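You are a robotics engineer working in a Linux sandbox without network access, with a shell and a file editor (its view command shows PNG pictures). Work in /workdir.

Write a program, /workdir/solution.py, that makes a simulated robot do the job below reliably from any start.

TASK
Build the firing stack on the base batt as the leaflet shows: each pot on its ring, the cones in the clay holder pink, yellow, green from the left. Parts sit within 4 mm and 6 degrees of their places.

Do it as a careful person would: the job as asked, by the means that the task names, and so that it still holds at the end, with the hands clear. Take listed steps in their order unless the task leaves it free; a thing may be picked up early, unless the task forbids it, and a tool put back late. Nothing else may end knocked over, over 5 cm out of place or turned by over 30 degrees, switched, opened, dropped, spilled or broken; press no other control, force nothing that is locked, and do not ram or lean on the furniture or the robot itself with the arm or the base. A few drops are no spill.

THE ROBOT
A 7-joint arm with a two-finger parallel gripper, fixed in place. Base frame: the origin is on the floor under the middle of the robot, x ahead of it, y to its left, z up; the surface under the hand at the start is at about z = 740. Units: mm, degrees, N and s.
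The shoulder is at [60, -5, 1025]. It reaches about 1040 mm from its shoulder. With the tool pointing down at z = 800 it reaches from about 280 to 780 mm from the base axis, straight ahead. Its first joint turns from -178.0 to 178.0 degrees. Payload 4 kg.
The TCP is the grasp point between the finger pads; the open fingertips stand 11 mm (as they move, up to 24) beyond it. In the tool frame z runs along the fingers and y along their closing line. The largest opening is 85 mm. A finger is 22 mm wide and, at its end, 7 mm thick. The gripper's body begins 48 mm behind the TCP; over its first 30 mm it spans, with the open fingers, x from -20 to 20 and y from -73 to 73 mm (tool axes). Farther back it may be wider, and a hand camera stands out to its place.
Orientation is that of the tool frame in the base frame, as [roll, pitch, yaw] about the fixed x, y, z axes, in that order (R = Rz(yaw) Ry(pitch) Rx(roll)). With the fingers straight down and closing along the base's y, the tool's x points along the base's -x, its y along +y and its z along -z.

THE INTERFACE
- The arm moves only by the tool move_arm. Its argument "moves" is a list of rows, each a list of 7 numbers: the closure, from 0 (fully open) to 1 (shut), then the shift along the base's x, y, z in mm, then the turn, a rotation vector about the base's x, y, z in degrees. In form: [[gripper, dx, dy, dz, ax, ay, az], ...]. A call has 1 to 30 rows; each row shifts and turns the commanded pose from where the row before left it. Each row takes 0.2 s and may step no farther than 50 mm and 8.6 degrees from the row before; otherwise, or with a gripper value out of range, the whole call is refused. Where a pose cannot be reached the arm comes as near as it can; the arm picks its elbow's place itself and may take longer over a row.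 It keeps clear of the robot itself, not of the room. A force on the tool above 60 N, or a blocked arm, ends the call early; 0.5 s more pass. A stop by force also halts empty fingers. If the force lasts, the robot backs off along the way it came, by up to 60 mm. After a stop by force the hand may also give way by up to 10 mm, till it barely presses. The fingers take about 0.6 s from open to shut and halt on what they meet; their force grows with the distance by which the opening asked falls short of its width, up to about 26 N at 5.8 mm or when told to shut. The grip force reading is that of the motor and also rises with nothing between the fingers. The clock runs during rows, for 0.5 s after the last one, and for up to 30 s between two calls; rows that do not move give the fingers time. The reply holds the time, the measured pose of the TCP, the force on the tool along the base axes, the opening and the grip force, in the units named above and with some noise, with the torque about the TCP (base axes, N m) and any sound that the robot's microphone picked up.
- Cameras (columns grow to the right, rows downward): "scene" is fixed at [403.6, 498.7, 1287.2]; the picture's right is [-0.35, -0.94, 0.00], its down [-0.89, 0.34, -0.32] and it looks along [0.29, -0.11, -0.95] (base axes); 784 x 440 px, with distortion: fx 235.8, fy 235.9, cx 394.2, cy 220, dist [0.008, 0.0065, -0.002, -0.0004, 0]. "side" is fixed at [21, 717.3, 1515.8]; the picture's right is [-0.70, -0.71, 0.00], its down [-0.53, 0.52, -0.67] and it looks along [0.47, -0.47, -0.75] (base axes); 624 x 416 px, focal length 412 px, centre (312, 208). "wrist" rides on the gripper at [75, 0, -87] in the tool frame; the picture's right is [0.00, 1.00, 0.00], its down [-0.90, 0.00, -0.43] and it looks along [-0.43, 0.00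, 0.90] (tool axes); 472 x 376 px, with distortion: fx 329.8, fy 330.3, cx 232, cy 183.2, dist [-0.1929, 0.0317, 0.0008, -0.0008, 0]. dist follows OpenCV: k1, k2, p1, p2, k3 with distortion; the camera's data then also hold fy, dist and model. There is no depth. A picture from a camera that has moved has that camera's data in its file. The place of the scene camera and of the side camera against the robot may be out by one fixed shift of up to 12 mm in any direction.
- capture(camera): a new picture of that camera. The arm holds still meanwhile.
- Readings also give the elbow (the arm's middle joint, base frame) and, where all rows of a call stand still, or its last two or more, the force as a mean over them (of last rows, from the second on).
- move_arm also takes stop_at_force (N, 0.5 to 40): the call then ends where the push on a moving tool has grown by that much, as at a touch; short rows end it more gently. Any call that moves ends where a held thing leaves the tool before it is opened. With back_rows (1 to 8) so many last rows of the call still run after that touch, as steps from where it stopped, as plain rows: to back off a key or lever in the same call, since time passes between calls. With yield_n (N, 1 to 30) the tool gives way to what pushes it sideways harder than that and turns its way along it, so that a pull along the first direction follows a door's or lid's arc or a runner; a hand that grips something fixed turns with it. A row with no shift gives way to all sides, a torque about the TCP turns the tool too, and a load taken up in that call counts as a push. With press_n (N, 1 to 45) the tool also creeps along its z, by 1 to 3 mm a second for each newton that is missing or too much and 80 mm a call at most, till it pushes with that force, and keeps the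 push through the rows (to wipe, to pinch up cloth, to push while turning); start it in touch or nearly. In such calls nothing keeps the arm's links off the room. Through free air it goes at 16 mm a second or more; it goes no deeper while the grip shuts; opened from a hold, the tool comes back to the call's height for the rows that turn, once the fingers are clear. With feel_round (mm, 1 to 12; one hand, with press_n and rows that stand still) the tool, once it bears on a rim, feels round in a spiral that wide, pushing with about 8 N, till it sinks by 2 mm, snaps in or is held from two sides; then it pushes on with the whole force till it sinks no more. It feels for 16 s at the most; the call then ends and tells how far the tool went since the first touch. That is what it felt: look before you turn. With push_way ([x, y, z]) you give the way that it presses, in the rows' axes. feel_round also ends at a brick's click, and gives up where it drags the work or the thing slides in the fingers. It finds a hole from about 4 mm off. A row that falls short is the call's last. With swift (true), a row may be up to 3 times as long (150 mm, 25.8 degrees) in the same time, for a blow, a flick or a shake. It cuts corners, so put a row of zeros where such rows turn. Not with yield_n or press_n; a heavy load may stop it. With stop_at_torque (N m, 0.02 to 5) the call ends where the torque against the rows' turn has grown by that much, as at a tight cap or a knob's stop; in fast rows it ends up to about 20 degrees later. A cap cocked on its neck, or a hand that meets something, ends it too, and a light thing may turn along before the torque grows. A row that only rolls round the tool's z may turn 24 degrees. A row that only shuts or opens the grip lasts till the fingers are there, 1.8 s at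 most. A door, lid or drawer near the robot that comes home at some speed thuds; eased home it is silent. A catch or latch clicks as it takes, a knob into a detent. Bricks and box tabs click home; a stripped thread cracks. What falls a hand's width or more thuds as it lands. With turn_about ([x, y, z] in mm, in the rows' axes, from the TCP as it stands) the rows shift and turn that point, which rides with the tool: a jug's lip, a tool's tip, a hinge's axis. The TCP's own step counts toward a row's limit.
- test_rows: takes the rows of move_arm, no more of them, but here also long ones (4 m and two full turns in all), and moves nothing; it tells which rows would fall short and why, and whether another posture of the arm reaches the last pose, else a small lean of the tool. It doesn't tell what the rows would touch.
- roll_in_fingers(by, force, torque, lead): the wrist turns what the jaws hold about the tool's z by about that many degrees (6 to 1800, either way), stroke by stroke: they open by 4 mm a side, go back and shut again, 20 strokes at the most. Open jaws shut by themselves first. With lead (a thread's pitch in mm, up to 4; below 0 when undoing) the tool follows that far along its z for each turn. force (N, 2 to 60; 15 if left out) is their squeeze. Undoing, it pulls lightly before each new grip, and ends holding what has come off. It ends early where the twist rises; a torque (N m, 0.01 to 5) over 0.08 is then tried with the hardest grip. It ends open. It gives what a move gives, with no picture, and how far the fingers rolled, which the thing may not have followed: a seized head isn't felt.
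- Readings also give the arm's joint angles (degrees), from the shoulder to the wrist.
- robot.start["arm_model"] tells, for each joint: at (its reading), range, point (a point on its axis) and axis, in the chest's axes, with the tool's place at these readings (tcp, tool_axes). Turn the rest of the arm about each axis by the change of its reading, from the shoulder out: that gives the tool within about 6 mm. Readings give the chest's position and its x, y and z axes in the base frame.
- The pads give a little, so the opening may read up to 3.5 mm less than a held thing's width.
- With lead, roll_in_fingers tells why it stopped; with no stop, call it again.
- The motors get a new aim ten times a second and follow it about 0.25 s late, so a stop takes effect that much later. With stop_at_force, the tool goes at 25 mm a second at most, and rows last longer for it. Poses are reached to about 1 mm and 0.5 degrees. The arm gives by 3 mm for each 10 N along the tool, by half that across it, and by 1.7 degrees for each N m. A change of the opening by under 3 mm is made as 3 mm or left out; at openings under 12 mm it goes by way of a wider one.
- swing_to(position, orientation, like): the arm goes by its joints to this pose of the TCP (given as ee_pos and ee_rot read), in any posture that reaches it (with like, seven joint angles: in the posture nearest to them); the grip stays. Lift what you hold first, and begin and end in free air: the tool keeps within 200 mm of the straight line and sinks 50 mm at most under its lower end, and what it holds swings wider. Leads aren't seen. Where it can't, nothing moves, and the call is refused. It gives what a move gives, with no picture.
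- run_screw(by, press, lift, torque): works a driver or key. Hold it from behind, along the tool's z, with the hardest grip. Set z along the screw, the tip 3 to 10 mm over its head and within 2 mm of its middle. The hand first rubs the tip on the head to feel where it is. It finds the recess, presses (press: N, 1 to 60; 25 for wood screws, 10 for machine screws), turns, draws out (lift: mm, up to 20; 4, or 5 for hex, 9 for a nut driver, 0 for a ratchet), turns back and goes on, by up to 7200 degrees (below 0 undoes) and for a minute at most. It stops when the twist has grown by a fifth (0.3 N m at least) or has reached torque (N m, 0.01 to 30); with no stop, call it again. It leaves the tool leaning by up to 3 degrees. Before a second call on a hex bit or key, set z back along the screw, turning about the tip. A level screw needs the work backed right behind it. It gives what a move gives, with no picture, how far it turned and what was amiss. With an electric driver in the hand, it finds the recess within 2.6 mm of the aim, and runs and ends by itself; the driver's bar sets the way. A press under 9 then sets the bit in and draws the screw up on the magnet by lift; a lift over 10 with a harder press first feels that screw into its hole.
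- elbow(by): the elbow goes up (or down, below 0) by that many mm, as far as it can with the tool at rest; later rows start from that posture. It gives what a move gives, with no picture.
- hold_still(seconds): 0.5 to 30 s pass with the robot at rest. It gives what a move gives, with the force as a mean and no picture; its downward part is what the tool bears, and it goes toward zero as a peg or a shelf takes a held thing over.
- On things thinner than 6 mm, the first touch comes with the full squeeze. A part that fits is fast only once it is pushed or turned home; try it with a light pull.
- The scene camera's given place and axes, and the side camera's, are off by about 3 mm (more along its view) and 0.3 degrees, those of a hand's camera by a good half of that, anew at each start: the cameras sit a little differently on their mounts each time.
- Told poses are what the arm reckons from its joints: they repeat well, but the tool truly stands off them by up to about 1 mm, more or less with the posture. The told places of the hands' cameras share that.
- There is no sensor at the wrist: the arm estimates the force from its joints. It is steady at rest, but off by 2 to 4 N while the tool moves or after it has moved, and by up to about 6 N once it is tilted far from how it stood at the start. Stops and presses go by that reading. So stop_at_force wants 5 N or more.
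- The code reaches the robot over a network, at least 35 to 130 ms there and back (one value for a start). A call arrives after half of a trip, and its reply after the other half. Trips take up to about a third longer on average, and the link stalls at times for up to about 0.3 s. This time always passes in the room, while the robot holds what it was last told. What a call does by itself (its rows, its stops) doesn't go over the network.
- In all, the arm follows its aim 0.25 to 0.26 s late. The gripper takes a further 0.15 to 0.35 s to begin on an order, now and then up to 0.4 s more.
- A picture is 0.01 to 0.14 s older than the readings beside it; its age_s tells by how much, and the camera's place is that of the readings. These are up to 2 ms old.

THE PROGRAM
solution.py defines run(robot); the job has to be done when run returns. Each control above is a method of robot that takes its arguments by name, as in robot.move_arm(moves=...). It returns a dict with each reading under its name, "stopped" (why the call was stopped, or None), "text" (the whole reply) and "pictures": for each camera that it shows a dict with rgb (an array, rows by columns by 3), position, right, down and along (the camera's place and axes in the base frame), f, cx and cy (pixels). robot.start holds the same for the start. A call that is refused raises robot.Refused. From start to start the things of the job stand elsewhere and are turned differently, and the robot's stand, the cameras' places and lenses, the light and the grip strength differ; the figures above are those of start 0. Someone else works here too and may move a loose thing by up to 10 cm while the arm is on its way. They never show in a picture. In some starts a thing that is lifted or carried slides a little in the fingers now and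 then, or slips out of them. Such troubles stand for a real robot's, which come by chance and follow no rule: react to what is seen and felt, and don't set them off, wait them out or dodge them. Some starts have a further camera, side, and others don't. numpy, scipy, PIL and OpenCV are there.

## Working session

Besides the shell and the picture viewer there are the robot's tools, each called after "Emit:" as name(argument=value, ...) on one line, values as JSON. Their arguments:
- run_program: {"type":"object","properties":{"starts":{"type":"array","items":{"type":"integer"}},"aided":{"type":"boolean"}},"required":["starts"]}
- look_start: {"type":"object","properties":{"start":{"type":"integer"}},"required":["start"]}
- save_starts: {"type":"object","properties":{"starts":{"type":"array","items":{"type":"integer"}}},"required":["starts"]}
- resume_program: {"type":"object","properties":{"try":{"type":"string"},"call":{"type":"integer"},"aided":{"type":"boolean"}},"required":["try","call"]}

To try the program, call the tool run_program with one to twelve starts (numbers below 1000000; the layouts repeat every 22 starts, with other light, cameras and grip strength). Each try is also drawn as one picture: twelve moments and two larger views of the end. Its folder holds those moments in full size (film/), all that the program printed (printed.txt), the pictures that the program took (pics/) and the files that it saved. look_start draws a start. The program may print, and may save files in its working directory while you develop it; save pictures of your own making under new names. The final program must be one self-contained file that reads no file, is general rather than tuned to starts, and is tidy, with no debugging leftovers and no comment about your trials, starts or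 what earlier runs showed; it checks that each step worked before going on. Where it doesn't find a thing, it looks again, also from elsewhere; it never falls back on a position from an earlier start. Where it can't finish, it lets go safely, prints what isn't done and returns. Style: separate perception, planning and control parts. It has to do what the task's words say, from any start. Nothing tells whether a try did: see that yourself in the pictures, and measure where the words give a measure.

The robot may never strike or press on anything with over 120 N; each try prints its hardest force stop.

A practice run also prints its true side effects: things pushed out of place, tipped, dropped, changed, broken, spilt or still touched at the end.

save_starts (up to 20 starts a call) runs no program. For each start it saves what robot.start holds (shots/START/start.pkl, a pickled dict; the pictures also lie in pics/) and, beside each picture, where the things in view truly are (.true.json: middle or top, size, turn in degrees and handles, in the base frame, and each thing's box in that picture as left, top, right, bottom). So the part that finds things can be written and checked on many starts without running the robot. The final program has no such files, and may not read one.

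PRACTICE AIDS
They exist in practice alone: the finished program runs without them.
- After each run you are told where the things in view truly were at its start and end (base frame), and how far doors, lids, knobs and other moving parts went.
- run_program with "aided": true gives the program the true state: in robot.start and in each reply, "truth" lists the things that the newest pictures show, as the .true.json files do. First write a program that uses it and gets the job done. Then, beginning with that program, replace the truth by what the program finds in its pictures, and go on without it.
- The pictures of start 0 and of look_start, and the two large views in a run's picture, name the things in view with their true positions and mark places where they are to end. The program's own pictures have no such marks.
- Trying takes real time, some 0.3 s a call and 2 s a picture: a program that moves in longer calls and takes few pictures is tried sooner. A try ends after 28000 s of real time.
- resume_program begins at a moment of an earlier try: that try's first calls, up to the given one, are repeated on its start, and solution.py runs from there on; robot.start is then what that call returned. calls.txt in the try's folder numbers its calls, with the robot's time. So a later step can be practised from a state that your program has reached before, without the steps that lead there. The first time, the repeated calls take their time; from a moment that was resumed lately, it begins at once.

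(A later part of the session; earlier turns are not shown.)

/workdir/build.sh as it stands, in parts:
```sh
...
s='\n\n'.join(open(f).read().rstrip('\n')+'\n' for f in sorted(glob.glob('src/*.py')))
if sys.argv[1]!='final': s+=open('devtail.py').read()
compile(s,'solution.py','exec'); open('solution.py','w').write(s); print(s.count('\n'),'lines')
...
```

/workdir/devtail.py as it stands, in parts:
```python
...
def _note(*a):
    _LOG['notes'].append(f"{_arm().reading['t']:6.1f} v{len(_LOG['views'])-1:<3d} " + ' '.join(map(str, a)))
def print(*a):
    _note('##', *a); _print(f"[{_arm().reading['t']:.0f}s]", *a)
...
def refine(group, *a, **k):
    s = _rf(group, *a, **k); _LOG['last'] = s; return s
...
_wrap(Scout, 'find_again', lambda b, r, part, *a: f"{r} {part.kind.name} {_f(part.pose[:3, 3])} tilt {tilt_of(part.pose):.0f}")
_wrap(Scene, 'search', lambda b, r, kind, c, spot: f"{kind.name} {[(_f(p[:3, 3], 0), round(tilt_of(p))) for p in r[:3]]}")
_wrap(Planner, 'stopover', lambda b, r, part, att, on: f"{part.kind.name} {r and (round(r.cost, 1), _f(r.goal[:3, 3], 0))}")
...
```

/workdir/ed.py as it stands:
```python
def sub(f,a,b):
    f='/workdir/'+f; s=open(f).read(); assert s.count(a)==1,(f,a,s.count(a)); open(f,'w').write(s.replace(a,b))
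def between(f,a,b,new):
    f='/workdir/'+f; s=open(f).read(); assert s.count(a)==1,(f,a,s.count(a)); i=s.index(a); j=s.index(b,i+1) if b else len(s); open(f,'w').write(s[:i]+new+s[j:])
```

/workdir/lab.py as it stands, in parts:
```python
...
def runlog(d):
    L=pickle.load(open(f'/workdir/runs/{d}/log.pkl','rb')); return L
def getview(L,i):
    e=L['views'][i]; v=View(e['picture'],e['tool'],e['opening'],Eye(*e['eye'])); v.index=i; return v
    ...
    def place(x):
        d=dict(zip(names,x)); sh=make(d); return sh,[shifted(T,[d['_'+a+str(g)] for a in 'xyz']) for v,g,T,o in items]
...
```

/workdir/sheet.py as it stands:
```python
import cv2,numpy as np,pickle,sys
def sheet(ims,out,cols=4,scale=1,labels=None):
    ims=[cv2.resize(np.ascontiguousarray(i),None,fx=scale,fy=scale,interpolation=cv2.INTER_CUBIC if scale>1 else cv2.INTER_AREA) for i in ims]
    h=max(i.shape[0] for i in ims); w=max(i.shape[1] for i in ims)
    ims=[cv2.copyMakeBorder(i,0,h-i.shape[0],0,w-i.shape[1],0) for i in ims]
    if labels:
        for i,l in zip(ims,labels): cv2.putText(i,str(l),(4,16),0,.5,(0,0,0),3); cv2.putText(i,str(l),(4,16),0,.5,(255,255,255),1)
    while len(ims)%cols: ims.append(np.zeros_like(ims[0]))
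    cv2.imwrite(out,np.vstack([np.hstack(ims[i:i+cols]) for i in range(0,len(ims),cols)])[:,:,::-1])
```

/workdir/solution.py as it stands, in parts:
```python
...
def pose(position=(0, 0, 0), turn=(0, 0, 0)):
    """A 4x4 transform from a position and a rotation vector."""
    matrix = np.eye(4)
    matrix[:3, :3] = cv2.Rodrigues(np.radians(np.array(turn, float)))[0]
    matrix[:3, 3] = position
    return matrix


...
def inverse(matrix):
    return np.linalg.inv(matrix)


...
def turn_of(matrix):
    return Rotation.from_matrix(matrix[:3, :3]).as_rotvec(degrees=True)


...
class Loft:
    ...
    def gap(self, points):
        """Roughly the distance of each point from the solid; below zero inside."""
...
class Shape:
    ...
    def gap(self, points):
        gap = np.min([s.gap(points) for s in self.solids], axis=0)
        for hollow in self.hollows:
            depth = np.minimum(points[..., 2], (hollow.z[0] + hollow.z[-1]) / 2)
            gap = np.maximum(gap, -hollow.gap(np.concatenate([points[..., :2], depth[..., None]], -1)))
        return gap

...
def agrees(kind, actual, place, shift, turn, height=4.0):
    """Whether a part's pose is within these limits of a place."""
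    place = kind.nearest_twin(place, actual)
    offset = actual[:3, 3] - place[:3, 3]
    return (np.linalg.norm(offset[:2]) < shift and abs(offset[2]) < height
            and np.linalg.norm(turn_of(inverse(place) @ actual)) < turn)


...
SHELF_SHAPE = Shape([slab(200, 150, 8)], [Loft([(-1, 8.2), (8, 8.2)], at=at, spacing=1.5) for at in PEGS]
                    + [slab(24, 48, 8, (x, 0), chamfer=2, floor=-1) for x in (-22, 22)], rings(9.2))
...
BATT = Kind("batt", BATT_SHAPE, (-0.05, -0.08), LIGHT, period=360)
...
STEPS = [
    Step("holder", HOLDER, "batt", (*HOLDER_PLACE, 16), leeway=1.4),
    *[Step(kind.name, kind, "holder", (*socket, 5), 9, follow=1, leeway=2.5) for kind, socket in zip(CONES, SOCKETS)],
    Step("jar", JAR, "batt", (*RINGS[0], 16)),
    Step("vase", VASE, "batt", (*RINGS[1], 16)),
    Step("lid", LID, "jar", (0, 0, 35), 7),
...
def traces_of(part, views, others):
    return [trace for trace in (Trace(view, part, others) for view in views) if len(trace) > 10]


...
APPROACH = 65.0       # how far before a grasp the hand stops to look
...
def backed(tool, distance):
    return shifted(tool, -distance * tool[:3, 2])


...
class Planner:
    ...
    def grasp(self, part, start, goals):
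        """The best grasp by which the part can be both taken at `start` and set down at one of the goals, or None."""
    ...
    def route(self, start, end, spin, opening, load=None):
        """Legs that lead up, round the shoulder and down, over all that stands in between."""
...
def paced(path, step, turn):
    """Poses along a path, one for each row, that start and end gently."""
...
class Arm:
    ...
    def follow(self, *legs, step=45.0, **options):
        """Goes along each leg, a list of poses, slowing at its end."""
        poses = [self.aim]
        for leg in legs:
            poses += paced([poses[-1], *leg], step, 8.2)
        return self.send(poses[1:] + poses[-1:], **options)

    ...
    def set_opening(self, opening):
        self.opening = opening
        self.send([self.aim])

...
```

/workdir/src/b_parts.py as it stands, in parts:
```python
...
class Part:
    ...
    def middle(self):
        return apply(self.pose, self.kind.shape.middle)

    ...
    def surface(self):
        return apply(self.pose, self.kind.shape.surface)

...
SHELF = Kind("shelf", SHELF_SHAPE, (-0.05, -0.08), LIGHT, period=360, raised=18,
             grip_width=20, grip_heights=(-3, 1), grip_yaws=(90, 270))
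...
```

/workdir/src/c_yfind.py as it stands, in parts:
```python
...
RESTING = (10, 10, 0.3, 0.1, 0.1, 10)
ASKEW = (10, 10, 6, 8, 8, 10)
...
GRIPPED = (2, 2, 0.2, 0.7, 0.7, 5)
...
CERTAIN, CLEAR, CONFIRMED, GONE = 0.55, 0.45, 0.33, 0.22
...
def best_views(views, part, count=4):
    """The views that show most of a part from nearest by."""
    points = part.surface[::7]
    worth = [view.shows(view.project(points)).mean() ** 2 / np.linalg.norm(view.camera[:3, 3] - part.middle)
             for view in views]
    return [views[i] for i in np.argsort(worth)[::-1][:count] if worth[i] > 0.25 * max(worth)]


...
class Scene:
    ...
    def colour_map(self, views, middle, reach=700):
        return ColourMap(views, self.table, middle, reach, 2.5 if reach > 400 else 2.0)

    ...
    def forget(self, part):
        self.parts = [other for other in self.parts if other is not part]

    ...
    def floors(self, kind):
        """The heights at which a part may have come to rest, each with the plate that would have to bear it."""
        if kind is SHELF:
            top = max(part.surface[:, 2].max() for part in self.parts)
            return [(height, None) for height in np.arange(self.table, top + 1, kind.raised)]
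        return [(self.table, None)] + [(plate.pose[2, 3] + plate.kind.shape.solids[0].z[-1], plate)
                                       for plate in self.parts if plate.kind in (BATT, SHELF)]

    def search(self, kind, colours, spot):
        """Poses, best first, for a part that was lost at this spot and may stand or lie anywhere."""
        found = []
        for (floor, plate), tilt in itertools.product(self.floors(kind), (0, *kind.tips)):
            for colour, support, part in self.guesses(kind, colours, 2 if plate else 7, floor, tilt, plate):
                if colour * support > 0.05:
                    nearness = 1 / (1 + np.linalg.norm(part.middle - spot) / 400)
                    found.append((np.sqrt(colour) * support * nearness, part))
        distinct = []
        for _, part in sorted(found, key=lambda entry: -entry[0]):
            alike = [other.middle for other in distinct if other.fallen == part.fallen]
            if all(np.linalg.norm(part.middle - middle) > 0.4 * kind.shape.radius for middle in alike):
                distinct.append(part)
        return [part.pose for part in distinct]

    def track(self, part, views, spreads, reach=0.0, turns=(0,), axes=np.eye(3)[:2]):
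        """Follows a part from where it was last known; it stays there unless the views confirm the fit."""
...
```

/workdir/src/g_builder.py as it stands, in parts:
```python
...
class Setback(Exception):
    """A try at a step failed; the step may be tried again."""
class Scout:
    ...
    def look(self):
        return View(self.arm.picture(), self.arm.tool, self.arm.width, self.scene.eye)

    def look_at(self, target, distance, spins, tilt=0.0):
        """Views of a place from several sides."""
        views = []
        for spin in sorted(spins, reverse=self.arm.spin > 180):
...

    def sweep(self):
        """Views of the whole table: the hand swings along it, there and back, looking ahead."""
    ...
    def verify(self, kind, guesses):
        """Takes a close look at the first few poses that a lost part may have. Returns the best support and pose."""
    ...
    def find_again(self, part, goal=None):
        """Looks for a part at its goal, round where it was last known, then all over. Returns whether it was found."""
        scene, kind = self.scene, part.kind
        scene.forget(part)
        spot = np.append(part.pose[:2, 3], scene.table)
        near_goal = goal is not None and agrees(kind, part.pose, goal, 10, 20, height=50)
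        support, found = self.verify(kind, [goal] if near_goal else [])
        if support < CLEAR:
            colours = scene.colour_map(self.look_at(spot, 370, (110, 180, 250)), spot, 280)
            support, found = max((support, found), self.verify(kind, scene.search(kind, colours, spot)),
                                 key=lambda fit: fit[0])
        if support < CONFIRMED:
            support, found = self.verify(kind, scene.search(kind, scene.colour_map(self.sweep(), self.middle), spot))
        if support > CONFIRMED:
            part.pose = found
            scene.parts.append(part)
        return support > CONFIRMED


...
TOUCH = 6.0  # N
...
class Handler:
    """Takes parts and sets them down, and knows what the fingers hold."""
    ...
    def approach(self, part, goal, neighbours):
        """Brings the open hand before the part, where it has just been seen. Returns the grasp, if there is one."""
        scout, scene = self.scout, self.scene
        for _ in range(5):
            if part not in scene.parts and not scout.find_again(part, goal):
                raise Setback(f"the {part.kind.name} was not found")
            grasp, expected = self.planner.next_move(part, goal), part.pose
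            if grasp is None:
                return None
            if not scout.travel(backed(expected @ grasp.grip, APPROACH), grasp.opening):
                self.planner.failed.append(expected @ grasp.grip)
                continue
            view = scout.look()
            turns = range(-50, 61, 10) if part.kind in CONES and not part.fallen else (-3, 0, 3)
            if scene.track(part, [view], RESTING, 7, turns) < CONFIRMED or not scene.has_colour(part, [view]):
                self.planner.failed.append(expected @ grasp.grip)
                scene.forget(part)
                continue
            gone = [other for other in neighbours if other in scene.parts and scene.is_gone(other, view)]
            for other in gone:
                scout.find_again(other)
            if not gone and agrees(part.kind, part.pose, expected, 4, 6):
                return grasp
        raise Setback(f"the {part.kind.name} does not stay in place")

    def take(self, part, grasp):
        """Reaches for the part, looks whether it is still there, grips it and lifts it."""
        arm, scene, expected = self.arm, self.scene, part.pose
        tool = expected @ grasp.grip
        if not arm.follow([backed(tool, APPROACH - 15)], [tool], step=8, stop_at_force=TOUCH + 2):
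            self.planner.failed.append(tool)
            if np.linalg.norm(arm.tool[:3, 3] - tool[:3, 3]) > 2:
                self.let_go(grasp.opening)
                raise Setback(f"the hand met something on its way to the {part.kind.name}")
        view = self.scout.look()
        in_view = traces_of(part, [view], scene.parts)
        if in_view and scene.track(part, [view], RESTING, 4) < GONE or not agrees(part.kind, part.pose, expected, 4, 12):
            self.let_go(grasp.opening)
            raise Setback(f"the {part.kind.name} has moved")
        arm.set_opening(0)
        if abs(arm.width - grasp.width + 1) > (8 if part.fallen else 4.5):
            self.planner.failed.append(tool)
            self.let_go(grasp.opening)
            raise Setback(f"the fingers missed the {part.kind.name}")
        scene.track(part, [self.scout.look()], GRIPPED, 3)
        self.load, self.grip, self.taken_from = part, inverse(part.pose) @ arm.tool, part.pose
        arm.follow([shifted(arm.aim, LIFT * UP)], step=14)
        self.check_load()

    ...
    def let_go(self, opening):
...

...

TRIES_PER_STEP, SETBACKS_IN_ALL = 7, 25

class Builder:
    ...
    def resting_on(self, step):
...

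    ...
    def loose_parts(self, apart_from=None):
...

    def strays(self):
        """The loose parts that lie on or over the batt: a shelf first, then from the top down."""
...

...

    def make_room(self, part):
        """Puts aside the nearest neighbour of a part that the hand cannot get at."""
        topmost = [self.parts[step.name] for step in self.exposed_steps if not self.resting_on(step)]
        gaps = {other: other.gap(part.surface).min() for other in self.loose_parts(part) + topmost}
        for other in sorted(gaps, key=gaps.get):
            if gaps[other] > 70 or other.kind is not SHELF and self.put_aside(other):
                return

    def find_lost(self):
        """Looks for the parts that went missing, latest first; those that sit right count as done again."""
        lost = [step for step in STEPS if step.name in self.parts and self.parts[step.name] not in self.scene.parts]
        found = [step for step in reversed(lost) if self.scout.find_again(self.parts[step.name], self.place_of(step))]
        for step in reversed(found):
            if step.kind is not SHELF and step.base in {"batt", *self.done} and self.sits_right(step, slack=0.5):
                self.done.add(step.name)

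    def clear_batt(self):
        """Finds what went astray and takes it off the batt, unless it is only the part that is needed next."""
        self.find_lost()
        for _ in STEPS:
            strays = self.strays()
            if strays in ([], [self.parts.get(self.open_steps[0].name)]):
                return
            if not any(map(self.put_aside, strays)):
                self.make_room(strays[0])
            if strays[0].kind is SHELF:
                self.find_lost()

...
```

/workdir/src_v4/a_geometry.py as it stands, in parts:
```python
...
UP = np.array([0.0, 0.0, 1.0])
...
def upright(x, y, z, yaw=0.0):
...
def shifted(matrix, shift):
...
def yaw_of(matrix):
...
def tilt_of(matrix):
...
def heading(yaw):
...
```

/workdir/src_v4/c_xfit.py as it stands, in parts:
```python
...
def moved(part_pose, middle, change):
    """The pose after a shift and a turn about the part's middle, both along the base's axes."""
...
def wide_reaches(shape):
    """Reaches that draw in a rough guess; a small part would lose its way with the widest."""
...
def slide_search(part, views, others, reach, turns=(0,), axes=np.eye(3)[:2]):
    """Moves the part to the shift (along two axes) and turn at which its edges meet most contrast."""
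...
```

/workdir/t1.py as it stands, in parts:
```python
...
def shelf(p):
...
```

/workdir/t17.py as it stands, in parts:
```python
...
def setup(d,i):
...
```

View /workdir/v/a.png

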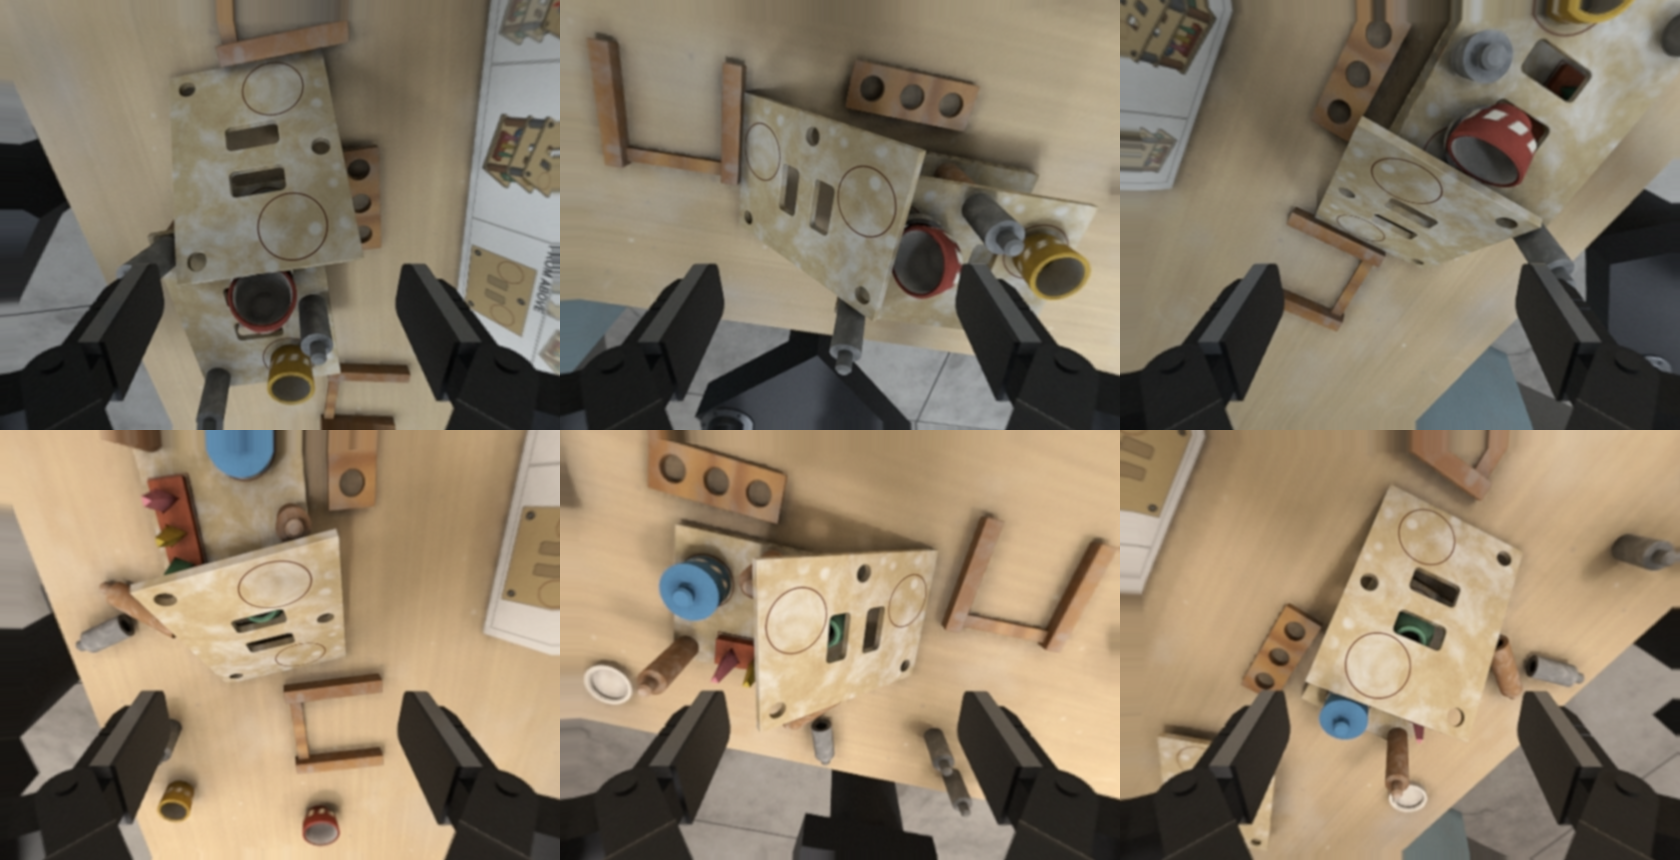

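```bash
cd /workdir && grep -v "  track sight\|  stack ok\|track locate" runs/032_start4402/notes.txt | sed -n '/DROP lower/,+62p' | cut -c1-150 | grep -v "track inspect\|examine\|stopover\|Inspection\|verify"; python3 - <<'E'
from lab import *
L=runlog('032_start4402')
for i,v in enumerate(L['views']):
    if 425<v['t']<460 and v['truth']: print(i,v['t'],v['by'],v['opening'],[(t['centre'],t['tilt']) for t in v['truth'] if t['name']=='salt jar'],[p[:3,3].round(1) for n,p in v['parts'] if n=='jar'])
E
```

```text
 305.8 v88  DROP lower shelf 85 mm before
 312.0 v88  ## Setback: the shelf slipped out of the fingers.
 320.6 v90  inspect open 10 back tall prop (0.5 -0.3 1.5)(-0.2 -0.0 -0.0) right tall prop (0.2 0.2 1.3)(-0.0 0.1 0.0) left tall prop (0.7 0.7 1.8)(0.2
 329.4 v93  search shelf [('(909 -450 776)', 0), ('(903 -492 740)', 0), ('(696 -251 776)', 0)] [9s cpu]
 344.6 v95  find_again True shelf (693.8 -253.5 782.0) tilt 24 [10s cpu]
 351.2 v97  find_again True lid (610.0 -298.4 791.0) tilt 0 
 356.8 v99  find_again True jar (618.6 -288.3 757.4) tilt 23 
 360.8 v100   track approach shelf ok s0.77 d (0.1 1.0 -0.7) (0.0 -0.0 -0.0)
 364.6 v101   track take shelf ok s0.68 d (-0.4 -0.2 -0.3) (0.0 -0.1 -0.0)
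 365.9 v102   track take shelf ok s0.67 d (-0.0 -0.0 -0.0) (0.0 -0.1 0.1)
 367.6 v102 take shelf w 20.1 cost 5.1 lean 32 polar (-20 677 834 160) q (12 59 34 71 12 44 -44) STOPOVER 
 375.3 v103   move STOP stopped in row 13: the force on the tool changed left (-0.2 -0.1 -11.7) F (-1.8 1.2 -1.6) w 20.1 
 378.2 v104   track set_aside shelf ok s0.86 d (0.3 -0.4 0.7) (0.0 0.1 -0.0)
 378.2 v104 set_aside (857 -134 759) tilt 0 
 378.2 v104 put_aside True shelf 
 383.8 v105   track approach lid ok s0.76 d (-0.5 -0.6 0.2) (-0.0 -0.0 -0.1)
 383.8 v105   track is_gone cone rack LOST s0.11 d (0.0 0.0 0.0) (-0.0 0.0 0.0)
 392.6 v108 search cone rack [('(696 -364 740)', 0), ('(722 -333 740)', 0), ('(670 -395 740)', 0)] 
 399.6 v110 find_again True cone rack (695.9 -363.6 740.7) tilt 0 
 402.8 v111   track approach lid ok s0.78 d (0.3 -0.0 0.2) (-0.0 -0.0 -0.1)
 406.7 v112   track take lid ok s0.51 d (-0.2 -0.3 0.2) (-0.0 0.0 -0.2)
 408.0 v113   track take lid ok s0.61 d (-0.2 0.3 0.1) (-0.1 0.0 -0.0)
 409.6 v113 take lid w 17.5 cost 1.0 lean 12 polar (-29 624 859 247) q (-42 51 -15 66 -0 61 70) STOPOVER 
 417.9 v114   move STOP stopped in row 13: the force on the tool changed left (0.4 0.5 -13.0) F (-0.6 0.9 -1.3) w 17.5 
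 420.9 v115   track set_aside lid ok s0.81 d (-0.0 0.4 0.4) (0.1 -0.0 0.0)
 420.9 v115 set_aside (705 41 740) tilt 0 
 420.9 v115 put_aside True lid 
 428.1 v116   track approach jar ok s0.38 d (3.9 -0.7 0.0) (0.0 0.0 6.2)
 432.1 v117   track take jar LOST s0.26 d (0.0 0.0 0.0) (0.0 -0.0 -0.0)
 436.9 v117 ## Setback: the fingers missed the jar.
 445.0 v119 inspect open 10 back tall prop (0.6 -0.4 1.7)(-0.3 -0.1 -0.0) right tall prop (0.2 0.4 1.4)(-0.0 0.1 0.0) left tall prop (0.8 0.5 2.1)(0.2
 452.8 v120   track approach jar ok s0.39 d (1.5 0.3 0.1) (0.0 -0.0 -0.2)
116 428.1 approach 74.2 [([611.0, -298.0, 777.0], 0)] [array([ 618.6, -288.3,  757.4])]
117 432.1 take 74.2 [([611.0, -298.0, 777.0], 0)] [array([ 622.5, -289. ,  757.4])]
118 440.0 look_at 84.8 [([614.0, -297.0, 777.0], 0)] [array([ 622.5, -289. ,  757.4])]
119 445.0 look_at 84.8 [([614.0, -297.0, 777.0], 0)] [array([ 622.5, -289. ,  757.4])]
120 452.8 approach 73.9 [([614.0, -297.0, 777.0], 0)] [array([ 622.5, -289. ,  757.4])]
121 456.7 take 73.9 [([614.0, -297.0, 777.0], 0)] [array([ 624. , -288.7,  757.4])]
```

```bash
cd /workdir && grep "##\|DROP\|find_again\|put_aside\|make_room\|^.\{12\}build" runs/032_start2203/notes.txt | sed -n '/DROP top/,$p' | grep -v Inspec | cut -c1-120
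```

```text
1146.8 v302 DROP top shelf 114 mm before
1153.0 v302 ## Setback: the shelf slipped out of the fingers.
1190.9 v309 find_again True shelf (609.6 -204.3 754.5) tilt 3 [15s cpu]
1221.5 v316 find_again True short prop (485.2 -178.1 856.3) tilt 90 [11s cpu]
1276.4 v327 find_again True short prop (232.3 -322.1 753.3) tilt 90 [28s cpu]
1290.7 v329 find_again True bowl (510.6 -111.1 860.7) tilt 56 
1300.2 v331 find_again True cup (453.1 -223.0 842.1) tilt 0 
1395.8 v358 find_again False dish (530.5 -124.1 843.1) tilt 0 [23s cpu]
1424.6 v363 put_aside True shelf 
1548.5 v394 find_again False dish (530.5 -124.1 843.1) tilt 0 [36s cpu]
1548.5 v394 put_aside False bowl 
1578.5 v400 find_again True cup (435.0 -208.5 851.9) tilt 7 [7s cpu]
1601.6 v405 put_aside True cup [11s cpu]
1601.6 v405 put_aside False bowl 
1666.8 v415 find_again True short prop (485.6 -146.3 857.0) tilt 84 [32s cpu]
1707.4 v420 put_aside True short prop [46s cpu]
1707.4 v420 put_aside False bowl 
1737.4 v426 find_again True short prop (470.7 -52.7 843.7) tilt 7 [8s cpu]
1759.2 v431 put_aside True short prop [10s cpu]
1759.2 v431 make_room bowl [10s cpu]
1759.2 v431 put_aside False bowl 
1759.2 v431 make_room bowl 
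1759.2 v431 put_aside False bowl 
1759.2 v431 make_room bowl 
1759.2 v431 put_aside False bowl 
1759.2 v431 make_room bowl 
1759.2 v431 put_aside False bowl 
1759.2 v431 make_room bowl 
1759.2 v431 put_aside False bowl 
1759.2 v431 make_room bowl 
1759.2 v431 put_aside False bowl 
1759.2 v431 make_room bowl 
1759.2 v431 put_aside False bowl 
1759.2 v431 make_room bowl 
1759.2 v431 put_aside False bowl 
1759.2 v431 make_room bowl 
1759.2 v431 put_aside False bowl 
1759.2 v431 make_room bowl 
1759.2 v431 put_aside False bowl 
1759.2 v431 make_room bowl 
1759.2 v431 put_aside False bowl 
1759.2 v431 make_room bowl 
1759.2 v431 put_aside False bowl 
1759.2 v431 make_room bowl 
1759.2 v431 put_aside False bowl 
1759.2 v431 make_room bowl 
1759.2 v431 put_aside False bowl 
1759.2 v431 make_room bowl 
1859.9 v458 find_again False dish (530.5 -124.1 843.1) tilt 0 [24s cpu]
1859.9 v458 ## Setback: the dish was not found.
1962.2 v485 find_again False dish (530.5 -124.1 843.1) tilt 0 [22s cpu]
1974.3 v487 find_again True shelf (461.0 -154.5 842.6) tilt 7 
2025.7 v495 find_again True bowl (497.0 -98.1 854.7) tilt 7 [36s cpu]
2025.7 v495 put_aside False shelf [36s cpu]
2057.1 v500 put_aside True bowl 
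2083.7 v507 find_again True dish (498.2 -103.2 850.7) tilt 7 
2104.4 v512 put_aside True shelf 
2124.6 v518 find_again True dish (764.9 -31.1 767.0) tilt 0 
2147.8 v523 put_aside True dish 
2170.0 v530 build lower shelf (-0.0 -0.1 1.0)(-0.4 0.0 0.1) 
2203.7 v539 build dish (0.1 0.2 0.7)(-0.0 0.0 0.0) 
2226.7 v546 build cup (1.1 -0.0 0.1)(-0.1 -0.4 -0.0) 
2249.2 v553 build bowl (-0.3 -0.6 0.8)(-0.1 0.3 0.0) 
2271.8 v560 build left short prop (0.4 -0.2 0.2)(-0.2 -0.0 -0.0) 
2321.6 v572 build right short prop (-0.1 0.6 0.5)(-0.1 0.0 0.0) 
2346.0 v579 build back short prop (-1.6 0.9 2.0)(0.1 0.2 -0.0) 
2379.6 v588 build top shelf (0.0 -0.1 1.1)(-0.4 -0.0 -0.0) 
2388.4 v590 ## The stack is built.
```

```bash
cd /workdir && cat > t41.py <<'E'
from t17 import *
def leaning(S, part, views):
    outward = part.middle - S.parts[0].middle
    azimuth = np.degrees(np.arctan2(outward[1], outward[0]))
    for lean, swerve, x, y in itertools.product((20, 32, 44, 56), (-30, 0, 30), (-28, 0, 28), (-28, 0, 28)):
        trial = Part(part.kind, moved(part.pose, part.middle, np.array([x, y, 0, *lean * heading(azimuth + swerve + 90)])))
        trial.pose = shifted(trial.pose, (S.table - trial.surface[:, 2].min()) * UP)
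        slide_search(trial, views, S.parts, 14, (-8,0,8))
        yield refine([trial], views, S.parts, ASKEW, wide_reaches(part.kind.shape)), trial, (lean,swerve,x,y)
for d,i,at in (('032_start770019',184,(354.6,441.4,997)),('032_start2205',91,(211.8,-569.3,936.9)),('032_start4402',91,None),('032_start2203',105,None)):
    L,S,K,P=setup(d,i); V=[getview(L,j) for j in range(i,i+3)]
    for v in V: v.eye=S.eye
    if at is None:
        t0=L['views'][i]['t']; m=[m for m in L['moves'] if m['reading']['t']<t0 and m['reading']['width']<4][-1]; at=m['tool'][:3,3]
    part=Part(SHELF,upright(*at,yaw_of(S.parts[0].pose)+(8 if '2205' in d else 0)))
    t=time.time(); R=sorted(leaning(S,part,V),key=lambda r:-r[0]); print(d,round(time.time()-t),[t['centre']+[t['yaw'],t['tilt']] for t in L['views'][i+2]['truth'] if 'shelf' in t['name'] and t['tilt']>2])
    for s,p,g in R[:5]: print('  ',round(s,2),p.middle.round(),round(yaw_of(p.pose)),round(tilt_of(p.pose)),g)
    print('  n good',sum(s>R[0][0]-.05 for s,_,_ in R))
E
time python3 t41.py
```

```text
032_start770019 32 [[322.0, 448.0, 809.0, -44.0, 42]]
   0.72 [322. 448. 811.] -43 42 (32, 30, -28, -28)
   0.72 [322. 448. 811.] -43 42 (44, -30, -28, 28)
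   0.72 [322. 448. 811.] -43 42 (32, 0, -28, 28)
   0.72 [322. 448. 811.] -43 42 (44, 0, -28, 0)
   0.72 [322. 448. 811.] -43 42 (44, 0, 0, 0)
  n good 21
032_start2205 29 [[196.0, -553.0, 805.0, -170.0, 38]]
   0.79 [ 196. -552.  806.] -170 38 (20, -30, -28, 28)
   0.79 [ 196. -552.  806.] -170 38 (20, -30, 0, 28)
   0.79 [ 196. -552.  806.] -170 38 (20, 0, -28, 0)
   0.79 [ 196. -552.  806.] -170 38 (32, 30, -28, 28)
   0.79 [ 196. -552.  806.] -170 38 (20, -30, 0, 0)
  n good 34
032_start4402 31 [[695.0, -252.0, 784.0, -137.0, 24]]
   0.18 [ 565. -303.  766.] -142 17 (20, 0, -28, -28)
   0.17 [ 563. -307.  783.] -143 24 (32, -30, -28, -28)
   0.17 [ 647. -281.  833.] -144 45 (44, 30, 28, -28)
   0.16 [ 562. -304.  769.] -141 14 (20, 30, -28, -28)
   0.15 [ 597. -277.  758.] -140 21 (20, -30, -28, 0)
  n good 32
032_start2203 26 [[499.0, -272.0, 768.0, -137.0, 14]]
   0.86 [ 499. -272.  769.] -137 14 (32, 30, 28, -28)
   0.86 [ 499. -272.  769.] -137 14 (32, 30, 28, 0)
   0.86 [ 499. -272.  769.] -137 14 (32, 0, 28, -28)
   0.86 [ 499. -272.  769.] -137 14 (32, -30, 28, -28)
   0.86 [ 499. -272.  769.] -137 14 (32, -30, 28, 0)
  n good 12
real	2m3.433s
user	1m58.744s
sys	0m3.942s
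```

```bash
cd /workdir && python3 - <<'E'
from ed import *
F='src/c_yfind.py'
between(F,'''    def search(self''','''        distinct = []''','''    def tipped_off(self, shelf, views):
        """Fits, with their supports, of a shelf that has tipped off the stack and leans against it."""
        outward = shelf.middle - next(part for part in self.parts if part.kind is BATT).middle
        azimuth = np.degrees(np.arctan2(outward[1], outward[0]))
        for lean, swerve, out, aside in itertools.product((22, 44), (-30, 0, 30), (0, 35, 70), (-20, 20)):
            shift = out * heading(azimuth) + aside * heading(azimuth + 90)
            trial = Part(SHELF, moved(shelf.pose, shelf.middle, np.append(shift, lean * heading(azimuth + swerve + 90))))
            trial.pose = shifted(trial.pose, (self.table - trial.surface[:, 2].min()) * UP)
            slide_search(trial, views, self.parts, 14, (-8, 0, 8))
            yield refine([trial], views, self.parts, ASKEW, wide_reaches(SHELF_SHAPE)), trial

    def search(self, lost, colours):
        """Poses, best first, for a lost part that may stand, lie or lean anywhere."""
        kind, found = lost.kind, []
        for (floor, plate), tilt in itertools.product(self.floors(kind), (0, *kind.tips)):
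            for colour, support, part in self.guesses(kind, colours, 2 if plate else 7, floor, tilt, plate):
                if colour * support > 0.05:
                    nearness = 1 / (1 + np.linalg.norm((part.middle - lost.middle)[:2]) / 400)
                    found.append((np.sqrt(colour) * support * nearness, part))
        if kind is SHELF:
            views = best_views(colours.views, Part(kind, upright(*lost.middle[:2], self.table)), 3)
            found += [fit for fit in self.tipped_off(lost, views or colours.views) if fit[0] > CLEAR]
''')
G='src/g_builder.py'
sub(G,'''        if support < CLEAR:
            colours = scene.colour_map(self.look_at(spot, 370, (110, 180, 250)), spot, 280)
            support, found = max((support, found), self.verify(kind, scene.search(kind, colours, spot)),
                                 key=lambda fit: fit[0])
''','''        if support < CERTAIN:
            guesses = scene.search(part, scene.colour_map(self.look_at(spot, 370, (110, 180, 250)), spot, 280))
            support, found = max((support, found), self.verify(kind, guesses), key=lambda fit: fit[0])
''')
sub(G,'scene.search(kind, scene.colour_map(self.sweep(), self.middle), spot)','scene.search(part, scene.colour_map(self.sweep(), self.middle))')
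sub(G,'''            for other in gone:
                scout.find_again(other)
''','''            neighbours = [other for other in neighbours if other not in gone]
            for other in gone:
                scout.find_again(other)
''')
between(G,'''    def take(self''','''        scene.track(part, [self.scout.look()], GRIPPED''','''    def give_up(self, part, grasp, reason):
        """Backs off from a part that is not as it was taken to be; it has to be looked for again."""
        self.scene.forget(part)
        self.let_go(grasp.opening)
        raise Setback(reason)

    def take(self, part, grasp):
        """Reaches for the part, looks whether it is still there, grips it and lifts it."""
        arm, scene, expected = self.arm, self.scene, part.pose
        tool = expected @ grasp.grip
        if not arm.follow([backed(tool, APPROACH - 15)], [tool], step=8, stop_at_force=TOUCH + 2):
            self.planner.failed.append(tool)
            if np.linalg.norm(arm.tool[:3, 3] - tool[:3, 3]) > 2:
                self.give_up(part, grasp, f"the hand met something on its way to the {part.kind.name}")
        view = self.scout.look()
        gone = traces_of(part, [view], scene.parts) and scene.track(part, [view], RESTING, 4) < GONE
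        if gone or not agrees(part.kind, part.pose, expected, 4, 12):
            self.give_up(part, grasp, f"the {part.kind.name} has moved")
        arm.set_opening(0)
        if abs(arm.width - grasp.width + 1) > (8 if part.fallen else 4.5):
            self.planner.failed.append(tool)
            self.give_up(part, grasp, f"the fingers missed the {part.kind.name}")
''')
between(G,'''    def make_room(self''','''    def find_lost(''','''    def make_room(self, part):
        """Puts aside the nearest neighbour of a part that the hand cannot get at. Returns whether there was one."""
        topmost = [self.parts[step.name] for step in self.exposed_steps if not self.resting_on(step)]
        gaps = {other: other.gap(part.surface).min() for other in self.loose_parts(part) + topmost}
        near = [other for other in sorted(gaps, key=gaps.get) if gaps[other] < 70 and other.kind is not SHELF]
        return any(map(self.put_aside, near))

''')
sub(G,'''            if not any(map(self.put_aside, strays)):
                self.make_room(strays[0])
''','''            if not any(map(self.put_aside, strays)) and not self.make_room(strays[0]):
                self.scene.forget(strays[0])
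                raise Setback(f"the {strays[0].kind.name} cannot be taken off the stack")
''')
sub(G,'TRIES_PER_STEP, SETBACKS_IN_ALL = 7, 25','TRIES_PER_STEP, SETBACKS_IN_ALL = 7, 20')
sub('devtail.py','''lambda b, r, kind, c, spot: f"{kind.name}''','''lambda b, r, lost, c: f"{lost.kind.name}''')
E
grep -h "hand met" -B6 runs/031_start77777/notes.txt runs/031_start3319/notes.txt | cut -c1-170
cat > faults4.py <<'E'

# ---------------- development only: deliberate drops at a random moment of a carry
_ca = Handler.carry
_RNG = {}
def _carry(self, place, height):
    arm, part, b = self.arm, self.load, _B[0]
    if not _RNG:
        _RNG['r'] = r = np.random.default_rng(int(abs(b.parts['batt'].pose[0, 3]) * 100) + _SEED)
        _RNG['todo'] = set(_DROPS(r))
    name = [n for n, p in b.parts.items() if p is part]
    if name and name[0] in _RNG['todo'] and np.linalg.norm(place[:2, 3] - b.parts['batt'].pose[:2, 3]) < 110:
        _RNG['todo'].remove(name[0]); r = _RNG['r']
        poses = [arm.aim]
        for leg in self.planner.route(arm.aim, shifted(place, height * UP) @ self.grip, arm.spin, arm.width, part):
            poses += paced([poses[-1], *leg], 45, 8.2)
        poses = (poses + poses[-1:] * 3)[:31]; k = int(r.integers(0, len(poses) - 4)); rows = []
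        for i, t in enumerate(poses[1:k + 5]):
            rows.append([1.0 if i < k else float(np.clip(1 - (arm.width + 12) / 85, 0, 1))] + [float(v) for v in (*(t[:3, 3] - arm.aim[:3, 3]), *turn_of(t @ inverse(arm.aim)))]); arm.aim = t
        arm.reading = arm.robot.move_arm(moves=rows); arm.aim = arm.tool; arm.opening = min(arm.width, 85)
        _note('DROP', name[0], f'row {k}/{len(poses) - 4} z {poses[k + 2][2, 3]:.0f} to go {np.linalg.norm(poses[k + 2][:2, 3] - poses[-1][:2, 3]):.0f}')
        part.pose = arm.tool @ inverse(self.grip)
        arm.follow([shifted(arm.aim, 50 * UP)]); arm.set_opening(0)
        self.scene.forget(part); self.let_go(0)
        raise Setback(f"the {part.kind.name} was dropped")
    _ca(self, place, height)
Handler.carry = _carry
_SEED = 0
_DROPS = lambda r: r.choice([s.name for s in STEPS], 5, replace=False)
TRIES_PER_STEP, SETBACKS_IN_ALL = 4, 9
E
./build.sh && cat faults4.py >> solution.py
```

```text
  42.7 v12  survey 20 table 739.8 zoom 0.9960 lacking [] spots 115 [16s cpu]
  59.0 v13    track approach cone holder ok s0.91 d (-0.6 0.3 0.2) (0.0 0.0 -0.1)
  62.9 v13    move STOP stopped in row 13: the force on the tool changed left (0.1 0.0 -7.1) F (0.2 1.7 1.4) w 54.1 
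  65.4 v13  ## holder: the hand met something on its way to the cone holder
--
  86.0 v19  inspect open 18 
  92.2 v21    track examine cone holder ok s0.34 d (-3.6 -6.3 -0.1) (-0.0 -0.0 -0.2)
  92.2 v21    track examine cone holder ok s0.39 d (0.0 0.6 -1.8) (3.7 -2.4 0.1)
  92.2 v21  find_again True cone holder (366.9 287.9 755.8) tilt 0 
  97.7 v22    track approach cone holder ok s0.34 d (0.7 -3.6 -0.0) (-0.0 -0.0 0.3)
 101.6 v22    move STOP stopped in row 13: the force on the tool changed left (-0.4 -0.9 -7.5) F (0.9 -0.9 2.1) w 54.1 
 104.1 v22  ## holder: the hand met something on its way to the cone holder
1947 lines
```

```bash
cd /workdir && sed -n '/hand met/,+12p' runs/031_start77777/notes.txt | cut -c1-150; python3 - <<'E'
from lab import *
for d,a,b in (('031_start77777',12,20),('031_start3319',17,26)):
  L=runlog(d)
  for i in range(a,b):
    v=L['views'][i]
    if v['truth']: print(i,v['t'],v['by'],[(t['centre'],t['yaw'],t['tilt']) for t in v['truth'] if t['name']=='cone holder'],[(p[:3,3].round(1),round(yaw_of(p))) for n,p in v['parts'] if n=='cone holder'])
E
```

```text
  65.4 v13  ## holder: the hand met something on its way to the cone holder
  74.3 v15    stack ok s0.79 d (-0.0 -0.2 -0.3) (-0.0 0.0 0.0)
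  74.3 v15  inspect open 18 
  77.8 v16    track approach cone holder LOST s0.13 d (0.0 0.0 0.0) (-0.0 -0.0 -0.0)
  87.5 v19  search cone holder [('(515 -354 740)', 0), ('(540 -370 740)', 0), ('(490 -337 740)', 0)] 
  95.3 v21    track examine cone holder ok s0.92 d (0.1 -0.1 0.7) (-0.0 -0.0 0.0)
  95.3 v21    track examine cone holder ok s0.93 d (0.1 -0.1 0.4) (-0.4 -0.0 -0.0)
  95.3 v21  find_again True cone holder (515.3 -353.7 740.7) tilt 0 
  98.2 v22    track approach cone holder ok s0.90 d (-0.0 0.0 -0.1) (0.0 0.0 -0.1)
 102.2 v23    track take cone holder ok s0.81 d (-0.2 0.2 0.2) (0.0 0.0 -0.0)
 103.9 v24    track take cone holder ok s0.82 d (-0.3 -0.2 0.0) (0.1 0.5 0.2)
 105.6 v24  take cone holder w 32.0 cost 4.7 lean 0 polar (-38 576 795 184) q (-36 50 4 76 -4 53 7) 
 109.3 v25    track sight cone holder ok s0.90 d (-0.1 -0.0 -0.2) (-0.3 -0.2 0.0)
12 42.7 look_at [([545.0, -348.0, 747.0], 149.0, 0)] []
13 59.0 approach [([545.0, -348.0, 747.0], 149.0, 0)] [(array([ 545.1, -348.6,  740.2]), 149)]
14 69.3 look_at [([515.0, -353.0, 747.0], 147.0, 0)] [(array([ 544.6, -348.2,  740.4]), 149)]
15 74.3 look_at [([515.0, -353.0, 747.0], 147.0, 0)] [(array([ 544.6, -348.2,  740.4]), 149)]
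16 77.8 approach [([515.0, -353.0, 747.0], 147.0, 0)] [(array([ 544.6, -348.2,  740.4]), 149)]
17 81.4 look_at [([515.0, -353.0, 747.0], 147.0, 0)] []
18 84.5 look_at [([515.0, -353.0, 747.0], 147.0, 0)] []
19 87.5 look_at [([515.0, -353.0, 747.0], 147.0, 0)] []
17 71.6 take [([561.0, 359.0, 747.0], -69.0, 0)] [(array([561.3, 358.1, 741. ]), -69)]
18 81.0 look_at [([390.0, 301.0, 763.0], -48.0, 0)] []
19 86.0 look_at [([390.0, 301.0, 763.0], -48.0, 0)] []
20 88.0 look_at [([390.0, 301.0, 763.0], -48.0, 0)] [(array([370.5, 294.2, 755.8]), -44)]
21 92.2 look_at [([390.0, 301.0, 763.0], -48.0, 0)] [(array([370.5, 294.2, 755.8]), -44)]
22 97.7 approach [([390.0, 301.0, 763.0], -48.0, 0)] [(array([366.9, 287.9, 755.8]), -45)]
23 106.7 look_at [([390.0, 302.0, 763.0], -48.0, 0)] [(array([367.6, 284.4, 755.7]), -44)]
24 111.7 look_at [([390.0, 302.0, 763.0], -48.0, 0)] [(array([367.6, 284.4, 755.7]), -44)]
25 114.0 approach [([390.0, 302.0, 763.0], -48.0, 0)] [(array([367.6, 284.4, 755.7]), -44)]
```

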